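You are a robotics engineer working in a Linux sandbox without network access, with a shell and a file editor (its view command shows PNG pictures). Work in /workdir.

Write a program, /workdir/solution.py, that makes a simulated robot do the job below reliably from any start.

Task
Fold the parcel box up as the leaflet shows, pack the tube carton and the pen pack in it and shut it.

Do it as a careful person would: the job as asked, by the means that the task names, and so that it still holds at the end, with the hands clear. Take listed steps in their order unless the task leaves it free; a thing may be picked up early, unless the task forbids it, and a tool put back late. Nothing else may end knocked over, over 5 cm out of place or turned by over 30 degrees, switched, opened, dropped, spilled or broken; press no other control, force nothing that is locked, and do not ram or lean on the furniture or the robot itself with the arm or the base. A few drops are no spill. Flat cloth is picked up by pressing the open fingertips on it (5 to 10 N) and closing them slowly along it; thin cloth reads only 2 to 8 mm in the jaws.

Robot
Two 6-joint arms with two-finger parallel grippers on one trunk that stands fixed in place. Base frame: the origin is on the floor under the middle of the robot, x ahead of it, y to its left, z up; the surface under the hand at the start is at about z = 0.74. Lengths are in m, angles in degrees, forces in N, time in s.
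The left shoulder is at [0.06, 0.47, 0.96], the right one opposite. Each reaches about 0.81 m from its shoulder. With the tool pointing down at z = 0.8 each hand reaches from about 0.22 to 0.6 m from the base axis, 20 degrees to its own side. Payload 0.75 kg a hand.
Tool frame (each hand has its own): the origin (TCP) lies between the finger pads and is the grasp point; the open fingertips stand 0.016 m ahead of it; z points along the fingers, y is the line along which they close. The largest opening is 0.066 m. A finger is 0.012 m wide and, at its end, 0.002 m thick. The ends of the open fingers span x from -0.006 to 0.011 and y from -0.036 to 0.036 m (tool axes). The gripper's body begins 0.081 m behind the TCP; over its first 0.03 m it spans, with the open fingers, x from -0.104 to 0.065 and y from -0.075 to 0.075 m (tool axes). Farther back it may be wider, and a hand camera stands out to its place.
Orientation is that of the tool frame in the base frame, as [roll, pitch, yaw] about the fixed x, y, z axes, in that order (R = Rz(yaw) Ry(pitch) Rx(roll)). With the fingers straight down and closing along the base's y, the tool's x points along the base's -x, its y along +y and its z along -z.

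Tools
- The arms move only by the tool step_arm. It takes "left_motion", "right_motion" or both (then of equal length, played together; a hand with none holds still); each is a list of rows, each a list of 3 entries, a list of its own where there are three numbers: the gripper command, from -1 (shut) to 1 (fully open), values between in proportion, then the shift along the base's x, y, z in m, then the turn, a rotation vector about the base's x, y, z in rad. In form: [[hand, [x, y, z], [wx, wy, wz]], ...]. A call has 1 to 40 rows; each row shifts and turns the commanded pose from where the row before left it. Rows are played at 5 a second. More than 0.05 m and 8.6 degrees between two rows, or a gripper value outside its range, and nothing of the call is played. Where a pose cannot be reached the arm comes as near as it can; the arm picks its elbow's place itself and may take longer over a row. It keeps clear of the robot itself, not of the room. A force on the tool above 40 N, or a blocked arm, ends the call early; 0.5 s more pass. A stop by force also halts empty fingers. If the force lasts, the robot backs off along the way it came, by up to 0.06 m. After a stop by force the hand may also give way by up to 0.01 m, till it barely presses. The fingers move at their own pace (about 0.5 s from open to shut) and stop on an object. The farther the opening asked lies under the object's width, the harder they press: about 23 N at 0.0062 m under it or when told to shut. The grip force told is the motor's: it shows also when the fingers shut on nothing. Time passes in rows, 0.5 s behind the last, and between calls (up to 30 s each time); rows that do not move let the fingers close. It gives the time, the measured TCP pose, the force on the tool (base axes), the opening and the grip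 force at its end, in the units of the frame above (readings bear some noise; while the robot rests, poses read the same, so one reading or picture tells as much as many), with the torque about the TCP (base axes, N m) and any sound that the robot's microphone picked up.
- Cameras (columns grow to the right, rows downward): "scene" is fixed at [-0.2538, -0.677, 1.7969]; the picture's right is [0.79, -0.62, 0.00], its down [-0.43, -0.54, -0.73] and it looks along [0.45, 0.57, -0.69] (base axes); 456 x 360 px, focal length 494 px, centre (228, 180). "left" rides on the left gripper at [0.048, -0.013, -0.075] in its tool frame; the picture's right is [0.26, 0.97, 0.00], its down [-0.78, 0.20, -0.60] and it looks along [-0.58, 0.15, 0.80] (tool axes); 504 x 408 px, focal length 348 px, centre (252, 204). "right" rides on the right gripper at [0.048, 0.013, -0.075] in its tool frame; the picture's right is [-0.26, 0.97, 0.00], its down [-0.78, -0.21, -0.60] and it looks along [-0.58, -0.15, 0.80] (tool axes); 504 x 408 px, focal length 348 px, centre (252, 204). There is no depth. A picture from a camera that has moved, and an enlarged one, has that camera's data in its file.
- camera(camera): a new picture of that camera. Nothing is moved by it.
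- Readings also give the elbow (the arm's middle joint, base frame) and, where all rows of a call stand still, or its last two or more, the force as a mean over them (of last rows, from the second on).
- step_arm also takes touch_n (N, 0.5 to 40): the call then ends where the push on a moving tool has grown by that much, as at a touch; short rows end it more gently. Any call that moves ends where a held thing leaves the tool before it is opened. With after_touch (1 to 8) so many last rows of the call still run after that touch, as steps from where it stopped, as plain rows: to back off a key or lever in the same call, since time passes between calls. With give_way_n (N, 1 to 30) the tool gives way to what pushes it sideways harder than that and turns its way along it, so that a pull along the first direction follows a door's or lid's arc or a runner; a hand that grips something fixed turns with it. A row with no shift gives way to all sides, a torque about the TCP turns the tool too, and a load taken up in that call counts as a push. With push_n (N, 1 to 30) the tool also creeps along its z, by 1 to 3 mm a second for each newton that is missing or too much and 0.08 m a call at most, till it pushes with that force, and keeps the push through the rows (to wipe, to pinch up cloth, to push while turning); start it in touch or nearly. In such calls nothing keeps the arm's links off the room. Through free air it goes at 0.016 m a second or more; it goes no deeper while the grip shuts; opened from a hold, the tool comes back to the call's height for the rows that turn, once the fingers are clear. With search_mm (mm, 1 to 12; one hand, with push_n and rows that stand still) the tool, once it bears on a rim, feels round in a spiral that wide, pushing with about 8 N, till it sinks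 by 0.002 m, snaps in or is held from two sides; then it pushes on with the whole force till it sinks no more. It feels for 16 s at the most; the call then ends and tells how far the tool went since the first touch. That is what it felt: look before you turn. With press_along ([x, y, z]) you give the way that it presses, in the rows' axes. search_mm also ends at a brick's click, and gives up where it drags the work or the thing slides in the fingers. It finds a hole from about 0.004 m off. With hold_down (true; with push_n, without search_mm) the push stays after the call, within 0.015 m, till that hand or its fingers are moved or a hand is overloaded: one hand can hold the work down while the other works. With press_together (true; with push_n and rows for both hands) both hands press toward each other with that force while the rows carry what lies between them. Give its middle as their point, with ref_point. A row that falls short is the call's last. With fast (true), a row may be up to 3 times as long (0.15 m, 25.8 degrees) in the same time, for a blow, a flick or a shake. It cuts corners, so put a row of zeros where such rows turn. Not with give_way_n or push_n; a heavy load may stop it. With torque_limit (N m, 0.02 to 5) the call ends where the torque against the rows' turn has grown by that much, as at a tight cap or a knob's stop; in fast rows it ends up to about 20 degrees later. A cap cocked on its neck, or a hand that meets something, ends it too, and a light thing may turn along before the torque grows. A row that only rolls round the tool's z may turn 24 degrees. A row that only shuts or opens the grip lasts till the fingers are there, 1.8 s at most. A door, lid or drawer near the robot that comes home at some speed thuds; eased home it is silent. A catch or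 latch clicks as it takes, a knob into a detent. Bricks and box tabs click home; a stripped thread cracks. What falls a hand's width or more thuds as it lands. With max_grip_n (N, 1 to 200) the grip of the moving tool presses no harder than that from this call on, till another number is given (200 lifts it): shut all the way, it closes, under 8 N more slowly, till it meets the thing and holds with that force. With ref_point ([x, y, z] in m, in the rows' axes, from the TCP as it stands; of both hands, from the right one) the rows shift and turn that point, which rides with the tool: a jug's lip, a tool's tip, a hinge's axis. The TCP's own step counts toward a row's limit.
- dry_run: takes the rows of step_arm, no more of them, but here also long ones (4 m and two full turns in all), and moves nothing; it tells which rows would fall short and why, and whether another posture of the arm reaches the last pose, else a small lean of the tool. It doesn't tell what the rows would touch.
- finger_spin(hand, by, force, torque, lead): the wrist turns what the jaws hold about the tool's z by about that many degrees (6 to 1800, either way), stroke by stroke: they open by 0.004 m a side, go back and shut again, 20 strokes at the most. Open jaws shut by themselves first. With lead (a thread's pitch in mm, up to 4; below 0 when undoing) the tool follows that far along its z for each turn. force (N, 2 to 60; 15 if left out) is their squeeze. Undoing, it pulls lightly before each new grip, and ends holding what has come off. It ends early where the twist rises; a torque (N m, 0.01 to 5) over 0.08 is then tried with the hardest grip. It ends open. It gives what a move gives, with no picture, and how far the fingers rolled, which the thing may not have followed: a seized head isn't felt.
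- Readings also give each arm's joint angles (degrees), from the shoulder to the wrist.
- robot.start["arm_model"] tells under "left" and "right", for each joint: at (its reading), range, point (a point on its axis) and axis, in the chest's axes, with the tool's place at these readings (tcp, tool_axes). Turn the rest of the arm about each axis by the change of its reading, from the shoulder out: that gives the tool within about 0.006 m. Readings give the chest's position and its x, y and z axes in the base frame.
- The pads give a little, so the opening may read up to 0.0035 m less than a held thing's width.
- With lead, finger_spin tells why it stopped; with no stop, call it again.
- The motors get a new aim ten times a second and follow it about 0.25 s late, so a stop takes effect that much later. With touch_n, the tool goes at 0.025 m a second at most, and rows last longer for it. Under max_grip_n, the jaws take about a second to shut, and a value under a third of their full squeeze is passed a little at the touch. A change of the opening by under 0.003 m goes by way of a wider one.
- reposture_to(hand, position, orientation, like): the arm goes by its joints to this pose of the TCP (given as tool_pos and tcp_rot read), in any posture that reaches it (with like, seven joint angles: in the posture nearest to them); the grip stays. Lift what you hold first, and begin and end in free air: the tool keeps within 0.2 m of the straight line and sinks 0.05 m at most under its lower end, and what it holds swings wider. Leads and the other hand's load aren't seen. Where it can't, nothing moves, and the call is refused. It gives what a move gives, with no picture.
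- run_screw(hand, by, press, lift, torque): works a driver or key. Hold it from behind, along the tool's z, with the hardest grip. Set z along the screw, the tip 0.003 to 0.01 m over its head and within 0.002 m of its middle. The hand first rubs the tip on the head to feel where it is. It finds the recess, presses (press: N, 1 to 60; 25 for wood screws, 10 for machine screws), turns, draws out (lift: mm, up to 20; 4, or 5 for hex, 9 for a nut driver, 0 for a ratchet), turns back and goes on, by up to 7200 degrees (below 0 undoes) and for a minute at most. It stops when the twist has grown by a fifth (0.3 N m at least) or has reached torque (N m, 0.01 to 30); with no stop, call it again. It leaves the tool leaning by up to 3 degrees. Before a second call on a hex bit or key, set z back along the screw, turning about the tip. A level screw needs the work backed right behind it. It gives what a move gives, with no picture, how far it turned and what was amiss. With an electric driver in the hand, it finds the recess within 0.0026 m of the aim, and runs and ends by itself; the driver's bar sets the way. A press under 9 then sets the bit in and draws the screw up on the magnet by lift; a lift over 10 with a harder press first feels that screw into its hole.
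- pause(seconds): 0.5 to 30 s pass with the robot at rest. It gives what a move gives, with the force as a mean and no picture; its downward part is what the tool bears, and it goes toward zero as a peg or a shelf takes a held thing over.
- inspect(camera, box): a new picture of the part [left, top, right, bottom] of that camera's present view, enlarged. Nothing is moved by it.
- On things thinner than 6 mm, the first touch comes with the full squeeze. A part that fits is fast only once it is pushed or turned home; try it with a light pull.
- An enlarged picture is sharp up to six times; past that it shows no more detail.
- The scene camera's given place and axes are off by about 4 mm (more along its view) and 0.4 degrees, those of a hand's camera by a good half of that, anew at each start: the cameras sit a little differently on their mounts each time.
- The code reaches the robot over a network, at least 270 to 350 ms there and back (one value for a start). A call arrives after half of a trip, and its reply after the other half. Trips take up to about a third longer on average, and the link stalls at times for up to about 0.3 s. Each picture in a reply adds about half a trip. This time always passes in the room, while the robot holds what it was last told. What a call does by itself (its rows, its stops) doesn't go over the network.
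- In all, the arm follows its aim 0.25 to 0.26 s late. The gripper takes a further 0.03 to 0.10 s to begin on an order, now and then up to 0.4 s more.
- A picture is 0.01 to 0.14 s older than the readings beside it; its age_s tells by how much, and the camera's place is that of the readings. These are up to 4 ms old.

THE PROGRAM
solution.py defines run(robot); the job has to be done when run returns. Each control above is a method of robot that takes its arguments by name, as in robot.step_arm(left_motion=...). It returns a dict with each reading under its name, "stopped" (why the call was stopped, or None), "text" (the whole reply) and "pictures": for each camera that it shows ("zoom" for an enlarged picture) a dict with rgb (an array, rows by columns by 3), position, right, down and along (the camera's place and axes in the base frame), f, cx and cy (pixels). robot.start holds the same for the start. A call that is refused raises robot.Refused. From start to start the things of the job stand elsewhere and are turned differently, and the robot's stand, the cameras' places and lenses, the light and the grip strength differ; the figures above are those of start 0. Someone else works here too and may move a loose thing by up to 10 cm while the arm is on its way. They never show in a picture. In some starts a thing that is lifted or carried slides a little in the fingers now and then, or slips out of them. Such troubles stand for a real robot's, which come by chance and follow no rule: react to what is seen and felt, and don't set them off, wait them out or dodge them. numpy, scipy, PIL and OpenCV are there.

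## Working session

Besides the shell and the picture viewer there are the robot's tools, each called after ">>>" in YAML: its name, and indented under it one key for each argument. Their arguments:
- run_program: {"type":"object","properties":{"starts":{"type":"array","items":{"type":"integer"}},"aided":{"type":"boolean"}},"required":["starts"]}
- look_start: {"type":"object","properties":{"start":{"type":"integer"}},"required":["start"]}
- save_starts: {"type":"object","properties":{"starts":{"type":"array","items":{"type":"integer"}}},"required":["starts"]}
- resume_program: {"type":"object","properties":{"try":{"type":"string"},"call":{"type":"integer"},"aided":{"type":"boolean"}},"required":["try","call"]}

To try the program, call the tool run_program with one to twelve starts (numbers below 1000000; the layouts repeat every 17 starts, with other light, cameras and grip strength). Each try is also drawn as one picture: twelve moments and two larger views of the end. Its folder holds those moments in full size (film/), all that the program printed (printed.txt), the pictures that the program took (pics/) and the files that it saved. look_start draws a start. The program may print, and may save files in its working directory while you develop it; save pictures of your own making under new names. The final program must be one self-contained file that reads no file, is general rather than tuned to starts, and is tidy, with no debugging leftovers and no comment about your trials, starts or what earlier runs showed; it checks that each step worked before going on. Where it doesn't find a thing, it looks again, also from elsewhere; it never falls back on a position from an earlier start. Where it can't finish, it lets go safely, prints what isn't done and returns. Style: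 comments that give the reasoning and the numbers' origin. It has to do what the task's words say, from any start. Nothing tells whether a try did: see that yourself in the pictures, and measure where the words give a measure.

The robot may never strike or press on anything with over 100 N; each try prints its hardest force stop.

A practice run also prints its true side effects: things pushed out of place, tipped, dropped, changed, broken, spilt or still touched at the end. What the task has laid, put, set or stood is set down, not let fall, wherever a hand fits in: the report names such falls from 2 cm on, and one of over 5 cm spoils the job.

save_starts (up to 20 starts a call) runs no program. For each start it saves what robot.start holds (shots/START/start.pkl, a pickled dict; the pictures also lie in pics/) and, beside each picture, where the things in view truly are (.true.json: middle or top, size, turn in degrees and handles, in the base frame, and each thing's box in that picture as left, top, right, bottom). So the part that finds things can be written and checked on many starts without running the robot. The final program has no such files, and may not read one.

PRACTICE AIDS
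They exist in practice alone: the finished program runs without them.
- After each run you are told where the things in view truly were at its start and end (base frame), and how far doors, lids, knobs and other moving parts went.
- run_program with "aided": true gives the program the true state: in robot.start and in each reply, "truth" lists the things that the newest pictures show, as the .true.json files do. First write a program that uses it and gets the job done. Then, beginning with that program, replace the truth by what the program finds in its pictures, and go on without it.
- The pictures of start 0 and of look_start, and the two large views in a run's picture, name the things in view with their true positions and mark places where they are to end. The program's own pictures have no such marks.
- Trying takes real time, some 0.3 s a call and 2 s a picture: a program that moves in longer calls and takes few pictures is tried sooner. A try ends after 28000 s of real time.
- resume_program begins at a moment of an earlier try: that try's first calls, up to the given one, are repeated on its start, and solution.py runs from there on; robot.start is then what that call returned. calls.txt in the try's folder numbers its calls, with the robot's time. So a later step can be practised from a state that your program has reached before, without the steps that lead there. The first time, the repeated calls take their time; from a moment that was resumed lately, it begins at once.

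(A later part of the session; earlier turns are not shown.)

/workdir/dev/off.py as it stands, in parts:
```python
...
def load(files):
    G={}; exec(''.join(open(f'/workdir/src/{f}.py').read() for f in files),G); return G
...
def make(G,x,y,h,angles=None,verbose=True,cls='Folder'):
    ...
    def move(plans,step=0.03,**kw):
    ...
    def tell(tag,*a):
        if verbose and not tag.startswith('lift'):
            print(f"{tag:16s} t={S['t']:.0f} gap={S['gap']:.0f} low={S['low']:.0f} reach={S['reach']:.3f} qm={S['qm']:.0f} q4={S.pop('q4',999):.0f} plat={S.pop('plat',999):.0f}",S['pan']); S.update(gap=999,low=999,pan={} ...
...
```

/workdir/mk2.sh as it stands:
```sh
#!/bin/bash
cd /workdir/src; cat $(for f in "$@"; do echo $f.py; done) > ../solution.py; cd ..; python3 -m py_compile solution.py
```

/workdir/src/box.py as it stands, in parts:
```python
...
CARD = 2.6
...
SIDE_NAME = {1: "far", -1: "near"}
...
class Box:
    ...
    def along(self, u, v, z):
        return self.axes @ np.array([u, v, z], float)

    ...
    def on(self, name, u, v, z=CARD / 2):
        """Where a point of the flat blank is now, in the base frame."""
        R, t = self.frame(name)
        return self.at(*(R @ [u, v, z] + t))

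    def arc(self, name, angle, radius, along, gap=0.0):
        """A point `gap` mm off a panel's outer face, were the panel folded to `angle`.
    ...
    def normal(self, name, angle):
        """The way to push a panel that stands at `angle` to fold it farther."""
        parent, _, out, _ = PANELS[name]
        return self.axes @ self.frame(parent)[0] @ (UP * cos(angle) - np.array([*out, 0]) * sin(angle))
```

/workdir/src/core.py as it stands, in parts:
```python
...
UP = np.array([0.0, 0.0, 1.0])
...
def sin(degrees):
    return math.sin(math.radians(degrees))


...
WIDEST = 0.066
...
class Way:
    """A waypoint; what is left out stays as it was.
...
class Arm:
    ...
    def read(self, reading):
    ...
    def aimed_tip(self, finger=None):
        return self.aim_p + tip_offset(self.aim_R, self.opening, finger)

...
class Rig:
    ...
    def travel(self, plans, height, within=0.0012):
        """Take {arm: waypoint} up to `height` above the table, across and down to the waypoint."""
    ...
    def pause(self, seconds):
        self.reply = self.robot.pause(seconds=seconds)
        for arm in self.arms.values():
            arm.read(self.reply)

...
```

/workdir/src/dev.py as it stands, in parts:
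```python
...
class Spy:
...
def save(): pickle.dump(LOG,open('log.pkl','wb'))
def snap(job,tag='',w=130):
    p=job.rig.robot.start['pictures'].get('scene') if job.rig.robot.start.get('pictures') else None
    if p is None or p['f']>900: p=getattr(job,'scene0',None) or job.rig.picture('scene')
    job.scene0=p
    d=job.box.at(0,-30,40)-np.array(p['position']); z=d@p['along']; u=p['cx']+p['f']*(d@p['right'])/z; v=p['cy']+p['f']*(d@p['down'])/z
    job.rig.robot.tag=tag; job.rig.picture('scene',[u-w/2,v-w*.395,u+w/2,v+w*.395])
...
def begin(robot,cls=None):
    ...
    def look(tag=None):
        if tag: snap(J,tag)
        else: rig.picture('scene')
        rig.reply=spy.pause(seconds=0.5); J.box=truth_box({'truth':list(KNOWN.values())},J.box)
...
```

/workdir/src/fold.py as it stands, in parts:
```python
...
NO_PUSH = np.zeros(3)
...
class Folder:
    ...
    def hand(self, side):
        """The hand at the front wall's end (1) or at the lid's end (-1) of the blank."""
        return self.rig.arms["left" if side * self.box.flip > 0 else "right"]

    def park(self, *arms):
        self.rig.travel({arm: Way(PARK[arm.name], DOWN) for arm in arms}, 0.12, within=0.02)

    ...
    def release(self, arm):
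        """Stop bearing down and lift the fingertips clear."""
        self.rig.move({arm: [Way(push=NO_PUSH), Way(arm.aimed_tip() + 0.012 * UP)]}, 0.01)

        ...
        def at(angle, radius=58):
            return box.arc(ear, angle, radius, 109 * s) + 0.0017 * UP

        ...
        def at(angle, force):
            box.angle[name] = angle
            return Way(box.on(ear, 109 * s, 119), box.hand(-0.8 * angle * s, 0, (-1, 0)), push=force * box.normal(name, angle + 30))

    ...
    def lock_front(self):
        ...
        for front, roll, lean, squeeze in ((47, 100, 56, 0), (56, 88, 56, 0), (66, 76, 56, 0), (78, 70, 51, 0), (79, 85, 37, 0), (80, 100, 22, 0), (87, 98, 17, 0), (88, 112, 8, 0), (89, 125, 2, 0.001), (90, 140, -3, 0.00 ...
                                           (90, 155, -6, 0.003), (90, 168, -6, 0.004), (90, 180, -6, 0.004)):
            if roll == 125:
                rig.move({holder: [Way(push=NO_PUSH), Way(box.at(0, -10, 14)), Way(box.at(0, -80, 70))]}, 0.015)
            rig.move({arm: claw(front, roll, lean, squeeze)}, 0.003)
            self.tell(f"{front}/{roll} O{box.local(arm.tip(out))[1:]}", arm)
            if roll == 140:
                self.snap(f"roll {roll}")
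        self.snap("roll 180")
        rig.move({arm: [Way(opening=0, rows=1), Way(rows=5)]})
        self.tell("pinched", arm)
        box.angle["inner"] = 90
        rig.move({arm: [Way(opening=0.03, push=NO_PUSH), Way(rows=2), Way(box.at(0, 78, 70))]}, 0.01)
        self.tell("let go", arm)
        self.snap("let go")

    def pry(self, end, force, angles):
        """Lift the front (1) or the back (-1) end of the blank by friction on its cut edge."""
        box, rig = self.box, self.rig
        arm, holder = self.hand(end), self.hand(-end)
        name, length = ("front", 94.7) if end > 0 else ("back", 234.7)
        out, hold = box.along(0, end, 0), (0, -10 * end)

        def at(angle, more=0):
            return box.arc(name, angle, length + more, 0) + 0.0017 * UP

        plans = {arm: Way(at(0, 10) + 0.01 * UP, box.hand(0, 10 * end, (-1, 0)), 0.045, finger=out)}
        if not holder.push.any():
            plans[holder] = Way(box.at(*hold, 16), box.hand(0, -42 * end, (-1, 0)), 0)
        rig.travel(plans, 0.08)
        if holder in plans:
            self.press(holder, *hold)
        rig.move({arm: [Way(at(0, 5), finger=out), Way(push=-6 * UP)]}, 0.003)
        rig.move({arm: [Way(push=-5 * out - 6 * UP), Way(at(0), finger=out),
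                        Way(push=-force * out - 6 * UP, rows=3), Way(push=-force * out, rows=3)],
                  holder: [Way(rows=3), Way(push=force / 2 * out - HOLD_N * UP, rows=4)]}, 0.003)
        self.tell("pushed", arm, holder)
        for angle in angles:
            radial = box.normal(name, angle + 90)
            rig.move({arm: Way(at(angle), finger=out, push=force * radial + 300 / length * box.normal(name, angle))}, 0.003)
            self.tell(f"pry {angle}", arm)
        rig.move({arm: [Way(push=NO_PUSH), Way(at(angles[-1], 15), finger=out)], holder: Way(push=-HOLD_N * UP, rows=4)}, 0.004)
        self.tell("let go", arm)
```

View /workdir/m.png

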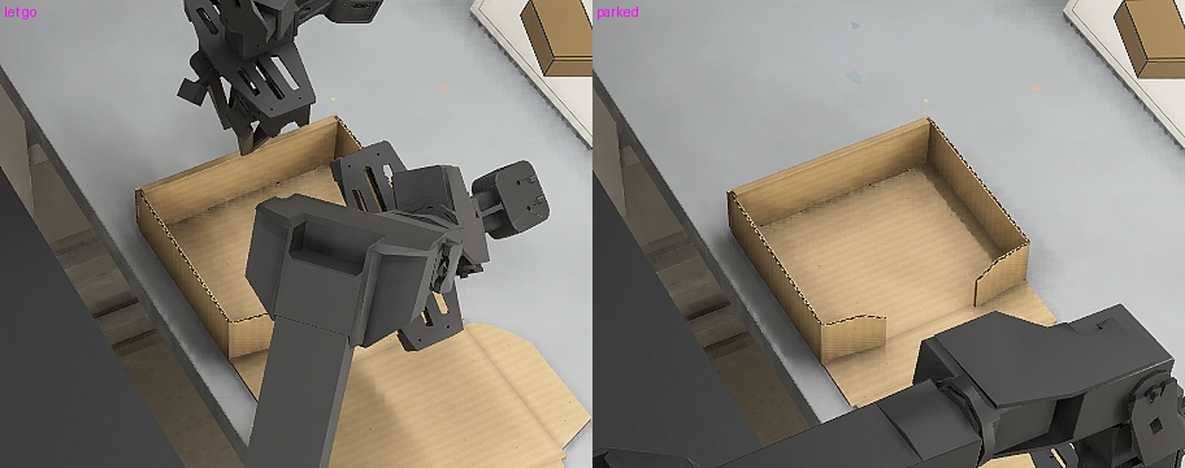

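```bash
cd /workdir
python3 - <<'EOF'
s=open('src/fold.py').read()
i=s.index("    def pry(self")
s=s[:i]
old=s[s.index('        self.snap("roll 180")'):]
new='''        rig.move({arm: [Way(opening=0, push=NO_PUSH, rows=1), Way(rows=5)]})
        self.tell("pinched", arm)
        box.angle["inner"] = 90
        start = arm.aimed_tip()
        for depth in range(4, 17, 2):
            rig.move({arm: [Way(start - depth / 1000 * UP, push=-1.3 * depth * UP), Way(rows=2)]}, 0.002)
            if "click" in rig.reply["text"] or arm.force[2] > 31:
                break
        rig.move({arm: [Way(start, push=NO_PUSH, rows=2), Way(rows=2), Way(opening=0.03, rows=1), Way(rows=2),
                        Way(box.at(0, 78, 70))]}, 0.01)
        self.tell("let go", arm)

    def slide(self, x, y, heading):
        """Grip the locked front wall and slide the box to a new place."""
        box, rig = self.box, self.rig
        arm = self.hand(1)
        rig.travel({arm: Way(box.at(0, 78, 24), box.hand(0, 0, (-1, 0)), 0.04)}, 0.09, within=0.002)
        box.place = np.array([x, y, heading])
        rig.move({arm: [Way(opening=0, rows=1), Way(rows=3), Way(box.at(0, 78, 24), box.hand(0, 0, (-1, 0)))]}, 0.012)
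        self.tell("slid", arm)

    def bend_back(self):
        """With the front wall in the jaws, tilt the box, get under the lid and give the back wall a bend."""
        box, rig = self.box, self.rig
        arm, holder = self.hand(-1), self.hand(1)
        out = box.along(0, -1, 0)
        rig.travel({arm: Way(box.at(0, -335, 9), box.hand(0, -54, (-1, 0)), WIDEST, finger=out)}, 0.08, within=0.002)
        rig.move({holder: [Way(box.at(0, 81, 25), box.hand(0, 6, (-1, 0)), rows=4), Way(rows=2)]})
        self.tell("tilted", holder, arm)
        self.snap("tilted")
        rig.move({arm: Way(box.at(0, -294, 9), finger=out)}, 0.008)
        rig.move({holder: [Way(box.at(0, 78, 24), box.hand(0, 0, (-1, 0)), rows=3), Way(opening=0.04, rows=1), Way(rows=2)]})
        self.hold(holder, 0, -40, 10)
        self.tell("held", holder, arm)
        rig.move({arm: [Way(box.arc("back", angle, 205, 0), finger=out, push=2 * box.normal("back", angle))
                        for angle in range(8, 41, 8)] + [Way(rows=3)]}, 0.01)
        self.tell("bent", holder, arm)
        self.snap("bent")
        rig.move({arm: [Way(box.arc("back", 20, 205, 0), finger=out, push=NO_PUSH),
                        Way(box.at(0, -290, 20), finger=out), Way(box.at(0, -335, 20), finger=out)]}, 0.015)
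        box.angle["back"] = 9
        self.release(holder)
        self.tell("rest", holder, arm)

    def fold_wing(self, s):
        box, rig = self.box, self.rig
        arm, holder = self.hand(-1), self.hand(1)
        name, out, hold = SIDE_NAME[s] + " wing", box.along(0, -1, 0), (20 * s, -205)
        rig.travel({arm: Way(box.at(121 * s, -290, 9), box.hand(0, -54, (-1, 0)), WIDEST, finger=out),
                    holder: Way(box.on("lid", *hold, 15), box.hand(0, 25, (-1, 0)), 0)}, 0.1, within=0.002)
        rig.move({arm: Way(box.at(121 * s, -246, 9), finger=out)}, 0.01)
        self.tell("under", holder, arm)
        rest = {part: box.angle[part] for part in ("back", "lid")}
        above = holder.aimed_tip()
        box.angle.update(back=0, lid=0)
        rig.move({holder: [Way(box.at(*hold, CARD + 5)), Way(push=-20 * UP), Way(rows=2)],
                  arm: Way(push=5 * UP, rows=8)}, 0.005)
        self.tell("flat", holder, arm)
        self.snap("flat")
        for angle, v, gap, lean, opening in ((45, -246, 4, 54, WIDEST), (70, -244, 8, 54, 0.05), (90, -242, 8, 52, 0.02), (115, -240, 6, 48, 0),
                                             (135, -240, 4, 45, 0), (158, -240, 2, 45, 0)):
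            rig.move({arm: Way(box.arc(name, angle, np.interp(angle, [45, 90, 135], [24, 20, 27]), v, gap), box.hand(0, -lean, (-1, 0)), opening,
                               9 * box.normal(name, angle), finger=out)}, 0.003)
            self.tell(f"wing {angle}", holder, arm)
            if angle in (90, 158):
                self.snap(f"wing {angle}")
        rig.pause(6)
        rig.move({arm: [Way(box.arc(name, angle, 28, -240, 4), push=NO_PUSH) for angle in (135, 110, 85)]
                       + [Way(box.at(110 * s, -270, 60))]}, 0.01)
        rig.move({holder: [Way(push=NO_PUSH), Way(above)]}, 0.01)
        box.angle.update(rest)
        box.angle[name] = 90
        self.tell("up", holder, arm)

    def fold_flap(self):
        box, rig = self.box, self.rig
        arm, holder = self.hand(-1), self.hand(1)
        out, hold = box.along(0, -1, 0), (0, -205)
        rig.travel({arm: Way(box.at(0, -335, 9), box.hand(0, -54, (-1, 0)), WIDEST, finger=out),
                    holder: Way(box.on("lid", *hold, 15), box.hand(0, 25, (-1, 0)), 0)}, 0.1, within=0.002)
        rig.move({arm: Way(box.at(0, -302, 9), finger=out)}, 0.01)
        self.tell("under", holder, arm)
        rest = {part: box.angle[part] for part in ("back", "lid")}
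        above = holder.aimed_tip()
        box.angle.update(back=0, lid=0)
        rig.move({holder: [Way(box.at(*hold, CARD + 5)), Way(push=-20 * UP), Way(rows=2)],
                  arm: Way(push=5 * UP, rows=8)}, 0.005)
        self.tell("flat", holder, arm)
        self.snap("flat")
        for angle, lean, opening in ((45, 54, WIDEST), (70, 54, WIDEST), (90, 52, 0.04), (115, 48, 0), (135, 45, 0), (160, 45, 0)):
            rig.move({arm: Way(box.arc("flap", angle, 27, 0), box.hand(0, -lean, (-1, 0)), opening,
                               10 * box.normal("flap", angle), finger=out)}, 0.003)
            self.tell(f"flap {angle}", holder, arm)
            if angle in (90, 160):
                self.snap(f"flap {angle}")
        rig.pause(6)
        rig.move({arm: [Way(box.arc("flap", angle, 28, 0, 4), push=NO_PUSH) for angle in (135, 110, 85)]
                       + [Way(box.at(0, -320, 50))]}, 0.01)
        rig.move({holder: [Way(push=NO_PUSH), Way(above)]}, 0.01)
        box.angle.update(rest)
        box.angle["flap"] = 92
        self.tell("up", holder, arm)
'''
s=s.replace(old,new)
open('src/fold.py','w').write(s)
EOF
cat > dev/t.py <<'EOF'
import sys;sys.path.insert(0,'dev')
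from off import *
np.set_printoptions(precision=0,suppress=True)
G=load(['core','box','fold'])
J=make(G,.372,.043,92,{'near side':88,'far side':88,'near front ear':90,'far front ear':90,'near back ear':82,'far back ear':82,'top':90,'front':90,'inner':90})
J.slide(float(sys.argv[1]),float(sys.argv[2]),np.pi/2); J.bend_back(); J.fold_wing(-1); J.fold_wing(1); J.fold_flap()
EOF
python3 dev/t.py .39 .16
```

```text
slid             t=10 gap=434 low=88 reach=0.474 qm=31 q4=44 plat=125 {'L front': (0, 4), 'L top': (0, 24), 'L inner': (0, 4)}
tilted           t=16 gap=296 low=26 reach=0.400 qm=33 q4=39 plat=144 {'L front': (0, 0), 'L top': (0, 24), 'L inner': (0, 12)}
held             t=26 gap=161 low=26 reach=0.460 qm=30 q4=41 plat=144 {'L front': (0, 4), 'L top': (0, 24), 'L inner': (0, 4)}
bent             t=30 gap=115 low=32 reach=0.411 qm=32 q4=43 plat=144 {}
rest             t=36 gap=117 low=37 reach=0.455 qm=30 q4=42 plat=144 {}
under            t=41 gap=44 low=26 reach=0.528 qm=21 q4=38 plat=23 {'R near wing': (5, 32)}
flat             t=45 gap=33 low=26 reach=0.525 qm=17 q4=40 plat=23 {}
wing 45          t=47 gap=24 low=27 reach=0.323 qm=37 q4=40 plat=26 {}
wing 70          t=48 gap=27 low=31 reach=0.325 qm=36 q4=40 plat=38 {}
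wing 90          t=50 gap=38 low=25 reach=0.329 qm=35 q4=39 plat=43 {}
wing 115         t=52 gap=29 low=26 reach=0.341 qm=36 q4=35 plat=50 {}
wing 135         t=53 gap=22 low=31 reach=0.354 qm=36 q4=32 plat=63 {}
wing 158         t=55 gap=18 low=25 reach=0.361 qm=34 q4=32 plat=74 {}
up               t=67 gap=19 low=29 reach=0.525 qm=17 q4=31 plat=42 {}
under            t=73 gap=2 low=26 reach=0.552 qm=15 q4=31 plat=58 {'R far wing': (5, 32)}
flat             t=76 gap=40 low=26 reach=0.550 qm=12 q4=46 plat=164 {}
wing 45          t=78 gap=27 low=27 reach=0.507 qm=16 q4=48 plat=164 {}
wing 70          t=79 gap=26 low=31 reach=0.495 qm=18 q4=48 plat=164 {}
wing 90          t=81 gap=30 low=25 reach=0.489 qm=19 q4=46 plat=164 {}
wing 115         t=83 gap=29 low=26 reach=0.483 qm=19 q4=43 plat=164 {}
wing 135         t=84 gap=22 low=31 reach=0.474 qm=22 q4=41 plat=164 {}
wing 158         t=86 gap=18 low=25 reach=0.467 qm=23 q4=40 plat=164 {}
up               t=98 gap=19 low=29 reach=0.550 qm=12 q4=40 plat=164 {}
under            t=103 gap=51 low=26 reach=0.552 qm=18 q4=45 plat=144 {}
flat             t=106 gap=52 low=26 reach=0.537 qm=15 q4=42 plat=144 {}
flap 45          t=108 gap=45 low=28 reach=0.377 qm=32 q4=46 plat=144 {}
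flap 70          t=110 gap=33 low=38 reach=0.380 qm=33 q4=45 plat=144 {}
flap 90          t=111 gap=37 low=40 reach=0.384 qm=33 q4=43 plat=144 {}
flap 115         t=113 gap=52 low=31 reach=0.389 qm=31 q4=39 plat=144 {}
flap 135         t=115 gap=40 low=31 reach=0.397 qm=31 q4=37 plat=144 {}
flap 160         t=116 gap=30 low=22 reach=0.402 qm=29 q4=36 plat=144 {}
up               t=128 gap=34 low=27 reach=0.537 qm=15 q4=36 plat=144 {}
```

```bash
cd /workdir; sed -i 's/Way(box.at(110 \* s, -270, 60))/Way(box.at(110 * s, -270, 50)), Way(box.at(110 * s, -310, 70))/' src/fold.py; python3 dev/t.py .39 .16 | grep under
cat > src/x1.py <<'EOF'
def run(robot):
    J=begin(robot); rig=J.rig
    try:
        J.look(); box=J.box; box.angle.update({'front':90,'top':90,'inner':90})
        J.slide(.39,.16,math.pi/2); J.bend_back(); J.look('rest'); J.tell('rest')
        J.fold_wing(-1); J.look('near'); J.tell('near')
    finally: save()
EOF
./mk2.sh core box fold dev x1
```

```text
under            t=41 gap=44 low=26 reach=0.528 qm=21 q4=38 plat=23 {'R near wing': (5, 32)}
under            t=73 gap=10 low=26 reach=0.552 qm=15 q4=34 plat=75 {'R far wing': (5, 32)}
under            t=104 gap=59 low=26 reach=0.552 qm=18 q4=45 plat=144 {}
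```

>>> resume_program:
  try: "053_start1"
  call: 226
  aided: true

```text
start 1: the program ran to its end; ended at 693 s after 41 calls; force stops 0; side effects: none; picture: runs/054_start1/film.png
truly, at the start (base frame, m): parcel box middle [0.424, 0.027, 0.741], turned 172.0 degrees; tube carton middle [0.349, 0.321, 0.749], turned -64.0 degrees; parcel box inside top [0.424, 0.025, 0.743], turned 172.0 degrees; pen pack middle [0.441, -0.358, 0.749], turned 44.0 degrees; parcel box right front ear middle [0.326, 0.148, 0.741], turned to -0.0 degrees (shut 90.0, open 0.0); parcel box inner wall middle [0.445, 0.181, 0.741], turned to 0.0 degrees (shut 90.0, open 0.0); parcel box wall top middle [0.442, 0.156, 0.741], turned to -0.0 degrees (shut 90.0, open 0.0); parcel box front wall middle [0.438, 0.13, 0.741], turned to -0.0 degrees (shut 90.0, open 0.0); parcel box right lid wing middle [0.294, -0.164, 0.741], turned to 0.0 degrees (shut 90.0, open 0.0); parcel box lid middle [0.398, -0.175, 0.741], turned to 0.0 degrees (shut 90.0, open 0.0); parcel box back wall middle [0.411, -0.077, 0.741], turned to -0.0 degrees (shut 90.0, open 0.0); parcel box left front ear middle [0.552, 0.117, 0.741], turned to -0.0 degrees (shut 90.0, open 0.0); parcel box lid flap middle [0.385, -0.269, 0.741], turned to 0.0 degrees (shut 90.0, open 0.0); parcel box left lid wing middle [0.501, -0.191, 0.741], turned to 0.0 degrees (shut 90.0, open 0.0); parcel box left side middle [0.538, 0.012, 0.741], turned to 0.0 degrees (shut 90.0, open 0.0); parcel box left back ear middle [0.524, -0.091, 0.741], turned to 0.0 degrees (shut 90.0, open 0.0)
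truly, at the end (base frame, m): parcel box middle [0.402, 0.161, 0.741], turned 179.0 degrees; tube carton middle [0.401, 0.518, 0.749], turned 1.0 degrees; parcel box inside top [0.402, 0.159, 0.743], turned 179.0 degrees; pen pack middle [0.441, -0.358, 0.749], turned 44.0 degrees; parcel box lid middle [0.397, -0.042, 0.755], turned to 0.6 degrees (shut 90.0, open 0.0); parcel box right lid wing middle [0.314, -0.041, 0.772], turned to 102.4 degrees (shut 90.0, open 0.0); parcel box back wall middle [0.399, 0.057, 0.744], turned to 6.1 degrees (shut 90.0, open 0.0); parcel box lid flap middle [0.395, -0.135, 0.766], turned to 1.4 degrees (shut 90.0, open 0.0); parcel box right back ear middle [0.333, 0.081, 0.764], turned to 82.4 degrees (shut 90.0, open 0.0); parcel box left lid wing middle [0.501, -0.047, 0.755], turned to 0.2 degrees (shut 90.0, open 0.0); parcel box left back ear middle [0.467, 0.077, 0.765], turned to 80.9 degrees (shut 90.0, open 0.0); parcel box right side middle [0.31, 0.163, 0.764], turned to 89.6 degrees (shut 90.0, open 0.0); parcel box left side middle [0.494, 0.159, 0.764], turned to 88.6 degrees (shut 90.0, open 0.0); parcel box inner wall middle [0.403, 0.236, 0.766], turned to 98.6 degrees (shut 90.0, open 0.0); parcel box wall top middle [0.403, 0.239, 0.787], turned to 80.4 degrees (shut 90.0, open 0.0); parcel box front wall middle [0.403, 0.243, 0.764], turned to 89.4 degrees (shut 90.0, open 0.0)
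truly, parts that move: parcel box right front ear turns from 90 (shut) to 0 (open) degrees: -0 at the start, -0 to -0 on the way, -0 at the end; parcel box inner wall turns from 90 (shut) to 0 (open) degrees: 0 at the start, 0 to 110.3 on the way, 98.6 at the end; parcel box wall top turns from 90 (shut) to 0 (open) degrees: -0 at the start, -0 to 80.4 on the way, 80.4 at the end; parcel box front wall turns from 90 (shut) to 0 (open) degrees: -0 at the start, -0 to 90.5 on the way, 89.4 at the end; parcel box right lid wing turns from 90 (shut) to 0 (open) degrees: 0 at the start, 0 to 172 on the way, 102.4 at the end; parcel box lid turns from 90 (shut) to 0 (open) degrees: 0 at the start, -0.3 to 16.6 on the way, 0.6 at the end; parcel box back wall turns from 90 (shut) to 0 (open) degrees: -0 at the start, -1.1 to 26.2 on the way, 6.1 at the end; parcel box left front ear turns from 90 (shut) to 0 (open) degrees: -0 at the start, -0 to 90 on the way, 89.7 at the end
[-0.8 81.3 25.3] F[ 2.7 -2.9 -1.8] w8.1 r [   0.6 -312.5   35.4] F[ 1.2 -1.  -1.5] w65.5
16 held FW=89 WT=80 IW=99 BW=3 LID=2 FS=89 FFE=90 FBE=80 NS=91 NBE=82 @0.392,0.159,-269 l [ -3.5 -37.7   4.7] F[ 0.9 -0.1 22.9] w0.2 r [  -6.4 -273.5   33.6] F[-1.5 -0.1  0.8] w65.5
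17 bent FW=89 WT=80 IW=99 BW=26 LID=17 FL=2 FS=89 FFE=90 FBE=81 NS=90 NBE=83 @0.392,0.159,-269 l [ -3.5 -37.7   4.7] F[-1.   1.7 19.3] w0.2 r [  -4.6 -218.2  154.5] F[ 0.3 -0.7 -3. ] w65.6
20 rest FW=89 WT=80 IW=99 BW=7 LID=3 FS=89 FFE=90 FBE=81 NS=90 NBE=83 @0.391,0.159,-269 l [ -3.5 -37.1  16.7] F[ 0.9  0.2 -2.3] w0.2 r [  -8.  -314.2   45.3] F[ 1.4  0.2 -3.1] w65.5
22 rest FW=89 WT=80 IW=99 BW=7 LID=3 FS=89 FFE=90 FBE=81 NS=90 NBE=83 @0.391,0.159,-269
26 under FW=89 WT=80 IW=99 BW=7 LID=3 FS=89 FFE=nan FBE=81 NS=90 NBE=83 @0.391,0.159,-269 l [ -20.1 -201.    33.1] F[ 2.4 -3.4 -1.4] w0.2 r [-119.1 -229.2   34.9] F[-0.6 -1.9  1.5] w65.5
27 flat FW=89 WT=80 IW=99 BW=6 FS=89 FFE=nan FBE=81 NS=90 NBE=82 NW=35 @0.400,0.158,88 l [ -16.6 -204.1    6. ] F[-0.8  1.8 23.8] w0.2 r [-117.  -233.1   33.6] F[-0.4 -1.8 -5.3] w66.0
29 wing 45 FW=89 WT=80 IW=99 BW=6 FS=89 FFE=nan FBE=81 NS=90 NBE=82 NW=44 @0.401,0.160,89 l [ -18.7 -204.2    6. ] F[ 1.6  1.7 23.7] w0.2 r [-116.6 -232.4   37.7] F[-10.5  -6.   -4.6] w66.0
30 wing 70 FW=89 WT=80 IW=99 BW=6 FS=89 FFE=nan FBE=81 NS=90 NBE=82 NW=98 @0.401,0.160,89 l [ -18.1 -203.5    5.7] F[ 0.4  2.6 24.8] w0.2 r [ -96.  -236.1   42.7] F[-8.9 -4.9  1.5] w50.3
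31 wing 90 FW=89 WT=80 IW=99 BW=6 FS=89 FFE=nan FBE=81 NS=90 NBE=82 NW=117 @0.401,0.160,89 l [ -18.  -203.5    5.7] F[ 1.5  1.6 24.7] w0.2 r [ -84.5 -240.3   35.1] F[-6.9 -0.   1.9] w19.3
33 wing 115 FW=89 WT=80 IW=99 BW=6 FS=89 FFE=nan FBE=81 NS=90 NBE=82 NW=135 @0.401,0.160,89 l [ -17.9 -203.5    5.7] F[-0.2  1.9 26.6] w0.2 r [ -71.  -249.4   27.6] F[-2.6  0.9  0.5] w0.0
34 wing 135 FW=89 WT=80 IW=99 BW=6 FS=89 FFE=nan FBE=81 NS=90 NBE=82 NW=150 @0.401,0.160,89 l [ -17.9 -203.5    5.7] F[ 0.9  3.3 26.1] w0.2 r [ -62.7 -252.1   22.6] F[-3.9 -0.9  4.8] w0.0
35 wing 158 FW=89 WT=80 IW=99 BW=6 FS=89 FFE=nan FBE=81 NS=90 NBE=82 NW=172 @0.401,0.160,89 l [ -17.9 -203.5    5.6] F[-0.1  1.9 25.2] w0.2 r [ -61.8 -252.1    8.7] F[-4.5 -5.5  9.4] w0.0
39 up FW=89 WT=80 IW=99 BW=6 FS=89 FFE=nan FBE=81 NS=90 NBE=82 NW=102 @0.402,0.161,89 l [ -23.6 -201.3   33.2] F[ 2.8 -3.4 -1.7] w0.2 r [-111.6 -316.9   70.4] F[ 1.   1.3 -1.6] w0.0
41 near FW=89 WT=80 IW=99 BW=6 FS=89 FFE=nan FBE=81 NS=90 NBE=82 NW=102 @0.402,0.161,89
```

```bash
cd /workdir
cat >> src/fold.py <<'EOF'

    def steady(self):
        """Grip the near wall at its front end, with the hand leaning out of the lid's way."""
        box, rig = self.box, self.rig
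        holder = self.hand(1)
        rig.travel({holder: Way(box.at(-91.3, 40, 27), box.hand(0, 45, (0, 1)), 0.04)}, 0.09, within=0.002)
        rig.move({holder: [Way(opening=0, rows=1), Way(rows=3), Way(push=-10 * UP), Way(rows=2)]})
        self.tell("steady", holder)

    def shut(self):
        box, rig = self.box, self.rig
        arm, holder = self.hand(-1), self.hand(1)
        out = box.along(0, -1, 0)
        rig.travel({arm: Way(box.at(0, -325, 45), box.hand(0, -54, (-1, 0)), WIDEST, finger=out)}, 0.1, within=0.002)
        rig.move({arm: [Way(box.at(0, -292, 10), finger=out), Way(box.at(0, -260, 10), finger=out)]}, 0.01)
        self.tell("under", arm)

        def at(back, lid, lean):
            box.angle["back"] = back
            return Way(box.arc("lid", lid, 132, 0), box.hand(0, -lean, (-1, 0)), push=2 * box.normal("lid", lid), finger=out)

        for stage in (((15, 5, 54), (30, 12, 54), (45, 17, 54)), ((60, 20, 54), (75, 22, 54), (90, 25, 50)), ((90, 35, 45), (90, 45, 45)), ((90, 55, 45),)):
            rig.move({arm: [at(*way) for way in stage]}, 0.008)
            self.tell(str(stage[-1]), arm, holder)
        self.snap("55")
        rig.move({holder: [Way(push=NO_PUSH), Way(opening=0.025, rows=1), Way(rows=2), Way(box.at(-91.3, 120, 90))]}, 0.015)
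        self.tell("free", arm)
        for lid in (65, 72, 78, 84, 90):
            rig.move({arm: at(90, lid, 40)}, 0.004)
            self.tell(f"lid {lid}", arm)
            if lid in (72, 90):
                self.snap(f"lid {lid}")
        rig.move({arm: [Way(push=-10 * UP), Way(rows=5)]})
        self.tell("pressed", arm)
        rig.move({arm: [Way(push=NO_PUSH), Way(arm.aimed_tip() + 0.012 * UP), Way(rows=3)]}, 0.004)
        self.tell("eased", arm)
        rig.move({arm: [Way(arm.aimed_tip() + 0.1 * UP - 0.1 * box.along(0, 1, 0))]}, 0.01)
        self.tell("off", arm)
EOF
cat > dev/t.py <<'EOF'
import sys;sys.path.insert(0,'dev')
from off import *
np.set_printoptions(precision=0,suppress=True)
G=load(['core','box','fold'])
J=make(G,.39,.04,90,{'near side':88,'far side':88,'near front ear':90,'far front ear':90,'near back ear':82,'far back ear':82,'top':90,'front':90,'inner':90,'near wing':95,'far wing':95,'flap':95,'back':8})
J.steady(); J.shut()
EOF
python3 dev/t.py
cat > src/x1.py <<'EOF'
def run(robot):
    J=begin(robot); rig=J.rig
    try:
        J.look(); box=J.box; box.angle.update({'front':90,'top':90,'inner':90})
        J.fold_wing(1); J.look('far'); J.fold_flap(); J.look('flap'); J.tell('flap')
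        J.slide(.39,.04,math.pi/2)
        rig.move({J.hand(1):[Way(opening=.04,rows=1),Way(rows=2),Way(J.box.at(0,78,90))]}); J.look('slid'); J.tell('slid')
        J.steady(); J.shut(); J.park(*rig.arms.values()); J.look('end'); J.tell('end')
    finally: save()
EOF
sed -i 's/rig.travel({arm: Way(box.at(0, 78, 24), box.hand(0, 0, (-1, 0)), 0.04)}, 0.09, within=0.002)/rig.travel({arm: Way(box.at(0, 78, 24), box.hand(0, 0, (-1, 0)), 0.04), self.hand(-1): Way(box.at(0, -420, 150), box.hand(0, -45, (-1, 0)))}, 0.09, within=0.002)/' src/fold.py
./mk2.sh core box fold dev x1
```

```text
steady           t=10 gap=461 low=42 reach=0.339 qm=30 q4=30 plat=42 {'L front': (0, 40), 'L top': (1, 40), 'L inner': (0, 32), 'L near front ear': (0, 36), 'L near side': (0, 0)}
under            t=16 gap=272 low=27 reach=0.348 qm=34 q4=51 plat=42 {'L front': (0, 40), 'L top': (1, 40), 'L inner': (0, 32), 'L near side': (0, 0), 'L near front ear': (0, 36), 'R lid': (6, 24)}
(45, 17, 54)     t=21 gap=193 low=33 reach=0.384 qm=35 q4=48 plat=42 {'L front': (0, 40), 'L top': (1, 40), 'L inner': (0, 32), 'L near side': (0, 0), 'L near front ear': (0, 36), 'R lid': (0, 24), 'R flap': (0, 24)}
(90, 25, 50)     t=26 gap=77 low=42 reach=0.486 qm=39 q4=40 plat=42 {'L front': (0, 40), 'L top': (1, 40), 'L inner': (0, 32), 'L near side': (0, 0), 'L near front ear': (0, 36), 'R lid': (0, 44), 'R flap': (0, 52)}
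(90, 45, 45)     t=29 gap=59 low=42 reach=0.522 qm=30 q4=41 plat=42 {'L front': (0, 40), 'L top': (1, 40), 'L inner': (0, 32), 'L near side': (0, 0), 'L near front ear': (0, 36), 'R lid': (0, 92), 'R flap': (0, 88)}
(90, 55, 45)     t=30 gap=43 low=42 reach=0.530 qm=27 q4=40 plat=42 {'L front': (0, 40), 'L top': (1, 40), 'L inner': (0, 32), 'L near side': (0, 0), 'L near front ear': (0, 36), 'R lid': (0, 99), 'R flap': (0, 120)}
free             t=33 gap=43 low=42 reach=0.339 qm=30 q4=31 plat=42 {'L front': (0, 28), 'L top': (0, 12), 'L inner': (0, 8), 'L near side': (0, 0), 'L near front ear': (0, 36), 'R lid': (0, 106), 'R flap': (0, 120)}
lid 65           t=36 gap=72 low=105 reach=0.550 qm=21 q4=41 plat=66 {'R lid': (0, 120), 'R flap': (0, 120)}
lid 72           t=37 gap=67 low=105 reach=0.553 qm=19 q4=43 plat=66 {}
lid 78           t=39 gap=64 low=105 reach=0.555 qm=17 q4=42 plat=66 {'R flap': (0, 150)}
lid 84           t=41 gap=62 low=95 reach=0.556 qm=15 q4=41 plat=66 {'R flap': (0, 164), 'R far wing': (1, 160)}
lid 90           t=42 gap=62 low=81 reach=0.556 qm=14 q4=40 plat=66 {'R flap': (0, 193), 'R far wing': (1, 160)}
pressed          t=45 gap=62 low=81 reach=0.556 qm=14 q4=40 plat=66 {'R flap': (0, 193), 'R far wing': (1, 160)}
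eased            t=47 gap=62 low=81 reach=0.557 qm=14 q4=40 plat=66 {'R flap': (0, 179), 'R far wing': (1, 160)}
off              t=51 gap=66 low=100 reach=0.552 qm=17 q4=41 plat=66 {'R flap': (0, 113), 'R far wing': (1, 122), 'R lid': (0, 32)}
```

>>> resume_program:
  try: "054_start1"
  call: 267
  aided: true

```text
start 1: the program crashed; ended at 798 s after 53 calls; force stops 0; side effects: post box roll is still touched; picture: runs/055_start1/film.png
truly, at the start (base frame, m): parcel box middle [0.424, 0.027, 0.741], turned 172.0 degrees; tube carton middle [0.349, 0.321, 0.749], turned -64.0 degrees; parcel box inside top [0.424, 0.025, 0.743], turned 172.0 degrees; pen pack middle [0.441, -0.358, 0.749], turned 44.0 degrees; parcel box right front ear middle [0.326, 0.148, 0.741], turned to -0.0 degrees (shut 90.0, open 0.0); parcel box inner wall middle [0.445, 0.181, 0.741], turned to 0.0 degrees (shut 90.0, open 0.0); parcel box wall top middle [0.442, 0.156, 0.741], turned to -0.0 degrees (shut 90.0, open 0.0); parcel box front wall middle [0.438, 0.13, 0.741], turned to -0.0 degrees (shut 90.0, open 0.0); parcel box right lid wing middle [0.294, -0.164, 0.741], turned to 0.0 degrees (shut 90.0, open 0.0); parcel box lid middle [0.398, -0.175, 0.741], turned to 0.0 degrees (shut 90.0, open 0.0); parcel box back wall middle [0.411, -0.077, 0.741], turned to -0.0 degrees (shut 90.0, open 0.0); parcel box left front ear middle [0.552, 0.117, 0.741], turned to -0.0 degrees (shut 90.0, open 0.0); parcel box lid flap middle [0.385, -0.269, 0.741], turned to 0.0 degrees (shut 90.0, open 0.0); parcel box left lid wing middle [0.501, -0.191, 0.741], turned to 0.0 degrees (shut 90.0, open 0.0); parcel box left side middle [0.538, 0.012, 0.741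], turned to 0.0 degrees (shut 90.0, open 0.0); parcel box left back ear middle [0.524, -0.091, 0.741], turned to 0.0 degrees (shut 90.0, open 0.0)
truly, at the end (base frame, m): parcel box middle [0.391, 0.042, 0.744], turned -179.0 degrees; tube carton middle [0.401, 0.518, 0.749], turned 1.0 degrees; parcel box inside top [0.391, 0.04, 0.745], turned -179.0 degrees; pen pack middle [0.441, -0.358, 0.749], turned 44.0 degrees; parcel box right side middle [0.299, 0.041, 0.766], turned to 89.6 degrees (shut 90.0, open 0.0); parcel box inner wall middle [0.39, 0.117, 0.765], turned to 96.3 degrees (shut 90.0, open 0.0); parcel box wall top middle [0.39, 0.121, 0.787], turned to 82.8 degrees (shut 90.0, open 0.0); parcel box front wall middle [0.39, 0.124, 0.764], turned to 89.4 degrees (shut 90.0, open 0.0); parcel box lid flap middle [0.394, -0.248, 0.787], turned to 42.3 degrees (shut 90.0, open 0.0); parcel box right back ear middle [0.325, -0.04, 0.768], turned to 82.3 degrees (shut 90.0, open 0.0); parcel box left front ear middle [0.453, 0.121, 0.765], turned to 89.6 degrees (shut 90.0, open 0.0); parcel box lid middle [0.393, -0.161, 0.762], turned to 1.1 degrees (shut 90.0, open 0.0); parcel box back wall middle [0.392, -0.063, 0.749], turned to 5.5 degrees (shut 90.0, open 0.0); parcel box left lid wing middle [0.476, -0.16, 0.779], turned to 102.9 degrees (shut 90.0, open 0.0); parcel box left side middle [0.483, 0.043, 0.766], turned to 88.8 degrees (shut 90.0, open 0.0); parcel box left back ear middle [0.458, -0.039, 0.769], turned to 80.8 degrees (shut 90.0, open 0.0)
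truly, parts that move: parcel box right front ear turns from 90 (shut) to 0 (open) degrees: -0 at the start, -0 to -0 on the way, -0 at the end; parcel box inner wall turns from 90 (shut) to 0 (open) degrees: 0 at the start, 0 to 100.1 on the way, 96.3 at the end; parcel box wall top turns from 90 (shut) to 0 (open) degrees: -0 at the start, -0 to 82.8 on the way, 82.8 at the end; parcel box front wall turns from 90 (shut) to 0 (open) degrees: -0 at the start, -0 to 89.7 on the way, 89.4 at the end; parcel box right lid wing turns from 90 (shut) to 0 (open) degrees: 0 at the start, 0 to 172 on the way, 102.4 at the end; parcel box lid turns from 90 (shut) to 0 (open) degrees: 0 at the start, -0.3 to 16.6 on the way, 1.1 at the end; parcel box back wall turns from 90 (shut) to 0 (open) degrees: -0 at the start, -1.1 to 26.2 on the way, 5.5 at the end; parcel box left front ear turns from 90 (shut) to 0 (open) degrees: -0 at the start, -0 to 89.6 on the way, 89.6 at the end
  5.7] F[-0.2  2.8 27.9] w0.0 r [   1.8 -275.9   47.9] F[ 1.6 -2.3 -9.2] w66.1
32 flap 70 FW=89 WT=80 IW=98 BW=5 FL=82 FS=89 FBE=nan FaW=103 NS=90 NBE=82 NW=102 @0.400,0.162,89 l [   2.4 -206.6    5.7] F[-0.1  1.  26.5] w0.0 r [  -0.3 -263.6   57.4] F[-0.4 -3.8 -4.7] w66.1
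33 flap 90 FW=89 WT=80 IW=98 BW=5 FL=105 FS=89 FBE=nan FaW=103 NS=90 NBE=82 NW=102 @0.400,0.162,89 l [   2.4 -206.6    5.6] F[ 0.7  0.7 26.7] w0.0 r [  -3.4 -258.3   50.4] F[-2.3 -4.2  2. ] w40.2
35 flap 115 FW=89 WT=80 IW=98 BW=5 FL=56 FS=89 FBE=nan FaW=103 NS=90 NBE=82 NW=102 @0.400,0.162,89 l [   2.4 -206.7    5.6] F[-0.5  0.8 27.8] w0.0 r [ -13.3 -258.4   24.7] F[-1.5 -0.7  1.2] w0.0
36 flap 135 FW=89 WT=80 IW=98 BW=5 FL=52 FS=89 FBE=nan FaW=103 NS=90 NBE=82 NW=102 @0.400,0.162,89 l [   2.4 -206.7    5.6] F[ 0.6  1.7 27.1] w0.0 r [ -11.9 -255.2   15.7] F[-2.5 -1.1  2.5] w0.0
37 flap 160 FW=89 WT=80 IW=98 BW=5 FL=36 FS=89 FBE=nan FaW=103 NS=90 NBE=82 NW=102 @0.400,0.162,89 l [   2.5 -206.6    5.6] F[ 0.4 -0.7 25. ] w0.0 r [  -8.3 -254.3    4.6] F[-4.5 -4.9 10.4] w0.0
41 up FW=89 WT=80 IW=98 BW=5 FL=42 FS=89 FBE=nan FaW=103 NS=90 NBE=82 NW=102 @0.400,0.163,89 l [  -0.5 -202.5   23.2] F[ 3.4 -3.7 -1.7] w0.0 r [  -0.9 -322.9   48.6] F[ 1.5  1.1 -1.8] w0.0
43 flap FW=89 WT=80 IW=98 BW=5 FL=42 FS=89 FBE=81 FaW=103 NS=90 NBE=82 NW=102 @0.400,0.163,89
48 slid FW=90 WT=81 IW=100 BW=6 FL=42 FS=89 FBE=81 FaW=103 NS=90 NBE=82 NW=102 @0.391,0.041,-269 l [-0.7 79.7 24.4] F[-2.6  3.6  2. ] w8.3
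51 slid FW=89 WT=81 IW=98 BW=6 FL=42 FS=89 FBE=81 FaW=103 NS=90 NBE=82 NW=102 @0.391,0.041,-269
Traceback (most recent call last):
  File "solution.py", line 954, in run
    J.steady(); J.shut(); J.park(*rig.arms.values()); J.look('end'); J.tell('end')
    ~~~~~~~~^^
  File "solution.py", line 849, in steady
    rig.travel({holder: Way(box.at(-91.3, 40, 27), box.hand(0, 45, (0, 1)), 0.04)}, 0.09, within=0.002)
    ~~~~~~~~~~^^^^^^^^^^^^^^^^^^^^^^^^^^^^^^^^^^^^^^^^^^^^^^^^^^^^^^^^^^^^^^^^^^^^^^^^^^^^^^^^^^^^^^^^^
  File "solution.py", line 317, in travel
    self.settle(*plans, within=within)
    ~~~~~~~~~~~^^^^^^^^^^^^^^^^^^^^^^^
  File "solution.py", line 290, in settle
    raise Trouble(f"the {arm.name} hand met something on its way")
<run_path>.Trouble: the left hand met something on its way
```

```bash
cd /workdir; python3 - <<'EOF'
s=open('src/fold.py').read()
i=s.index("    def fold_wing(self"); j=s.index("    def steady(self")
s=s[:i]+'''    def fold_tuck(self, name, s):
        """Fold a wing (s = 1 or -1) or the flap (s = 0) of the hovering lid well past square."""
        box, rig = self.box, self.rig
        arm, holder = self.hand(-1), self.hand(1)
        out, hold = box.along(0, -1, 0), (20 * s, -205)
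        outside, under, along = ((121 * s, -290), (121 * s, -246), -243) if s else ((0, -335), (0, -302), 0)

        def at(angle, radius, gap, force, lean=None):
            return Way(box.arc(name, angle, radius, along, gap), lean and box.hand(0, -lean, (-1, 0)),
                       push=force * box.normal(name, angle), finger=out)

        rig.travel({arm: Way(box.at(*outside, 9), box.hand(0, -54, (-1, 0)), WIDEST, finger=out),
                    holder: Way(box.on("lid", *hold, 15), box.hand(0, 25, (-1, 0)), 0)}, 0.1, within=0.002)
        rig.move({arm: Way(box.at(*under, 9), finger=out)}, 0.01)
        rest, above = {part: box.angle[part] for part in ("back", "lid")}, holder.aimed_tip()
        box.angle.update(back=0, lid=0)
        rig.move({holder: [Way(box.at(*hold, CARD + 5)), Way(push=-18 * UP), Way(rows=2)]}, 0.005)
        self.tell("flat", holder, arm)
        gap = 8 if s else 0
        rig.move({arm: [at(angle, 23, gap, 7) for angle in (45, 65, 85)] + [Way(rows=2)]}, 0.003)
        self.tell("85", holder, arm)
        rig.move({arm: [at(60, 25, gap + 6, 0), at(30, 45, 6, 0), at(30, 50, 6, 0, 45), Way(opening=0, finger=out, rows=4), Way(rows=2)]}, 0.008)
        self.tell("shut", holder, arm)
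        rig.move({arm: [at(40, 25, 3 + gap, 0)] + [at(angle, 23, 2 + gap * sin(angle), 7) for angle in (60, 80, 100, 120)]}, 0.004)
        self.tell("120", holder, arm)
        rig.move({arm: [at(angle, 25, 2 + gap * sin(angle), 7) for angle in (140, 156)] + [Way(rows=2)]}, 0.004)
        rig.pause(5)
        self.tell("over", holder, arm)
        rig.move({arm: [at(angle, 26, 4 + gap * sin(angle), 0) for angle in (135, 110, 85)]
                       + [Way(box.at(110 * s, -270 if s else -305, 50)), Way(box.at(110 * s, -315, 70))]}, 0.01)
        rig.move({holder: [Way(push=NO_PUSH), Way(above)]}, 0.01)
        box.angle.update(rest)
        box.angle[name] = 95
        self.tell("up", holder, arm)

'''+s[j:]
s=s.replace("box.at(-91.3, 40, 27)","box.at(-91.3, 28, 33)").replace('''            box.angle["back"] = back
''','''            box.angle.update(back=back, lid=lid)
''')
open('src/fold.py','w').write(s)
EOF
python3 dev/t.py; grep -n "" runs/055_start1/printed.txt | cut -c1-200 | sed -n 8,16p; sed -n 283,296p runs/055_start1/calls.txt | cut -c1-100
```

```text
steady           t=9 gap=450 low=48 reach=0.347 qm=34 q4=29 plat=42 {'L top': (4, 44), 'L inner': (5, 44), 'L near side': (0, 0)}
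under            t=16 gap=260 low=27 reach=0.348 qm=34 q4=51 plat=42 {'L top': (4, 44), 'L inner': (5, 44), 'L near side': (0, 0), 'R lid': (6, 24)}
(45, 17, 54)     t=21 gap=181 low=33 reach=0.384 qm=35 q4=48 plat=42 {'L top': (4, 44), 'L inner': (5, 44), 'L near side': (0, 0), 'R lid': (0, 4), 'R flap': (0, 0)}
(90, 25, 50)     t=26 gap=71 low=48 reach=0.486 qm=39 q4=40 plat=42 {'L top': (4, 44), 'L inner': (5, 44), 'L near side': (0, 0), 'R lid': (0, 0)}
(90, 45, 45)     t=28 gap=54 low=48 reach=0.522 qm=30 q4=41 plat=42 {'L top': (4, 44), 'L inner': (5, 44), 'L near side': (0, 0), 'R lid': (0, 0)}
(90, 55, 45)     t=30 gap=32 low=48 reach=0.530 qm=27 q4=40 plat=42 {'L top': (4, 44), 'L inner': (5, 44), 'L flap': (0, 72), 'L near side': (0, 0), 'L near wing': (1, 68), 'R lid': (0, 0)}
free             t=33 gap=32 low=48 reach=0.347 qm=34 q4=30 plat=42 {'L top': (4, 44), 'L inner': (5, 44), 'L flap': (0, 72), 'L near side': (0, 0), 'L near wing': (1, 68), 'R lid': (0, 0)}
lid 65           t=36 gap=72 low=105 reach=0.550 qm=21 q4=41 plat=66 {'R lid': (0, 0)}
lid 72           t=37 gap=67 low=105 reach=0.553 qm=19 q4=43 plat=66 {'R lid': (0, 0)}
lid 78           t=39 gap=64 low=105 reach=0.555 qm=17 q4=42 plat=66 {'R lid': (0, 0)}
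lid 84           t=41 gap=62 low=95 reach=0.556 qm=15 q4=41 plat=66 {'R lid': (0, 0)}
lid 90           t=42 gap=62 low=81 reach=0.556 qm=14 q4=40 plat=66 {'R lid': (0, 0)}
pressed          t=45 gap=62 low=81 reach=0.556 qm=14 q4=40 plat=66 {'R lid': (0, 0)}
eased            t=47 gap=62 low=81 reach=0.557 qm=14 q4=40 plat=66 {'R lid': (0, 0)}
off              t=51 gap=66 low=100 reach=0.552 qm=17 q4=41 plat=66 {}
8:17 wing 158 FW=89 WT=80 IW=99 BW=6 FS=nan FBE=nan FaW=172 NS=90 NBE=82 NW=102 @0.400,0.160,89 l [  22.5 -204.5    5.4] F[-0.4  2.2 26. ] w0.0 r [  52.3 -234.6    9.3] F[ 1.  -1.5 15.8] w0.0
9:21 up FW=89 WT=80 IW=99 BW=6 FS=nan FBE=nan FaW=103 NS=90 NBE=82 NW=102 @0.400,0.161,89 l [  20.3 -201.2   24.5] F[ 3.9 -3.6 -1.8] w0.0 r [ 111.3 -310.2   68.7] F[ 3.1  1.3 -2.5] w0.0
10:28 under FW=89 WT=80 IW=99 BW=6 FS=89 FBE=nan FaW=103 NS=90 NBE=82 NW=102 @0.400,0.161,89 l [   1.6 -202.6   26.8] F[-1.6  1.5  0.9] w0.0 r [   2.3 -282.2   36.1] F[-1.3 -0.8  1. ] w66.1
11:29 flat FW=89 WT=80 IW=98 BW=5 FL=25 FS=89 FBE=nan FaW=103 NS=90 NBE=82 NW=102 @0.400,0.162,89 l [   2.3 -206.7    5.7] F[ 0.9 -0.8 25. ] w0.0 r [   3.1 -281.5   36.1] F[-0.1 -0.8 -3.1] w66.1
12:31 flap 45 FW=89 WT=80 IW=98 BW=5 FL=50 FS=89 FBE=nan FaW=103 NS=90 NBE=82 NW=102 @0.400,0.162,89 l [   2.3 -206.7    5.7] F[-0.2  2.8 27.9] w0.0 r [   1.8 -275.9   47.9] F[ 1.6 -2.3 -9.2] w66.1
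13:32 flap 70 FW=89 WT=80 IW=98 BW=5 FL=82 FS=89 FBE=nan FaW=103 NS=90 NBE=82 NW=102 @0.400,0.162,89 l [   2.4 -206.6    5.7] F[-0.1  1.  26.5] w0.0 r [  -0.3 -263.6   57.4] F[-0.4 -3.8 -4.7] w66.1
14:33 flap 90 FW=89 WT=80 IW=98 BW=5 FL=105 FS=89 FBE=nan FaW=103 NS=90 NBE=82 NW=102 @0.400,0.162,89 l [   2.4 -206.6    5.6] F[ 0.7  0.7 26.7] w0.0 r [  -3.4 -258.3   50.4] F[-2.3 -4.2  2. ] w40.2
15:35 flap 115 FW=89 WT=80 IW=98 BW=5 FL=56 FS=89 FBE=nan FaW=103 NS=90 NBE=82 NW=102 @0.400,0.162,89 l [   2.4 -206.7    5.6] F[-0.5  0.8 27.8] w0.0 r [ -13.3 -258.4   24.7] F[-1.5 -0.7  1.2] w0.0
16:36 flap 135 FW=89 WT=80 IW=98 BW=5 FL=52 FS=89 FBE=nan FaW=103 NS=90 NBE=82 NW=102 @0.400,0.162,89 l [   2.4 -206.7    5.6] F[ 0.6  1.7 27.1] w0.0 r [ -11.9 -255.2   15.7] F[-2.5 -1.1  2.5] w0.0
283 717.3 s step_arm
284 719.1 s step_arm
285 719.7 s inspect
286 726.6 s pause
287 730.8 s step_arm
288 733.2 s step_arm
289 733.6 s inspect
290 735.2 s pause
291 738.2 s step_arm
292 739.5 s step_arm
293 740.7 s step_arm
294 741.9 s step_arm
295 743.6 s step_arm
296 746.7 s step_arm
```

```bash
cd /workdir; sed -i 's/((90, 35, 45), (90, 45, 45)), ((90, 55, 45),))/((90, 35, 45),), ((90, 46, 45),))/; s/self.snap("55")/self.snap("46")/; s/for lid in (65, 72, 78, 84, 90):/for lid in (55, 65, 72, 78, 84, 90):/' src/fold.py
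sed -i "s/J.fold_wing(1); J.look('far'); J.fold_flap()/J.fold_tuck('flap',0)/" src/x1.py; ./mk2.sh core box fold dev x1; cat src/x1.py
```

```text
def run(robot):
    J=begin(robot); rig=J.rig
    try:
        J.look(); box=J.box; box.angle.update({'front':90,'top':90,'inner':90})
        J.fold_tuck('flap',0); J.look('flap'); J.tell('flap')
        J.slide(.39,.04,math.pi/2)
        rig.move({J.hand(1):[Way(opening=.04,rows=1),Way(rows=2),Way(J.box.at(0,78,90))]}); J.look('slid'); J.tell('slid')
        J.steady(); J.shut(); J.park(*rig.arms.values()); J.look('end'); J.tell('end')
    finally: save()
```

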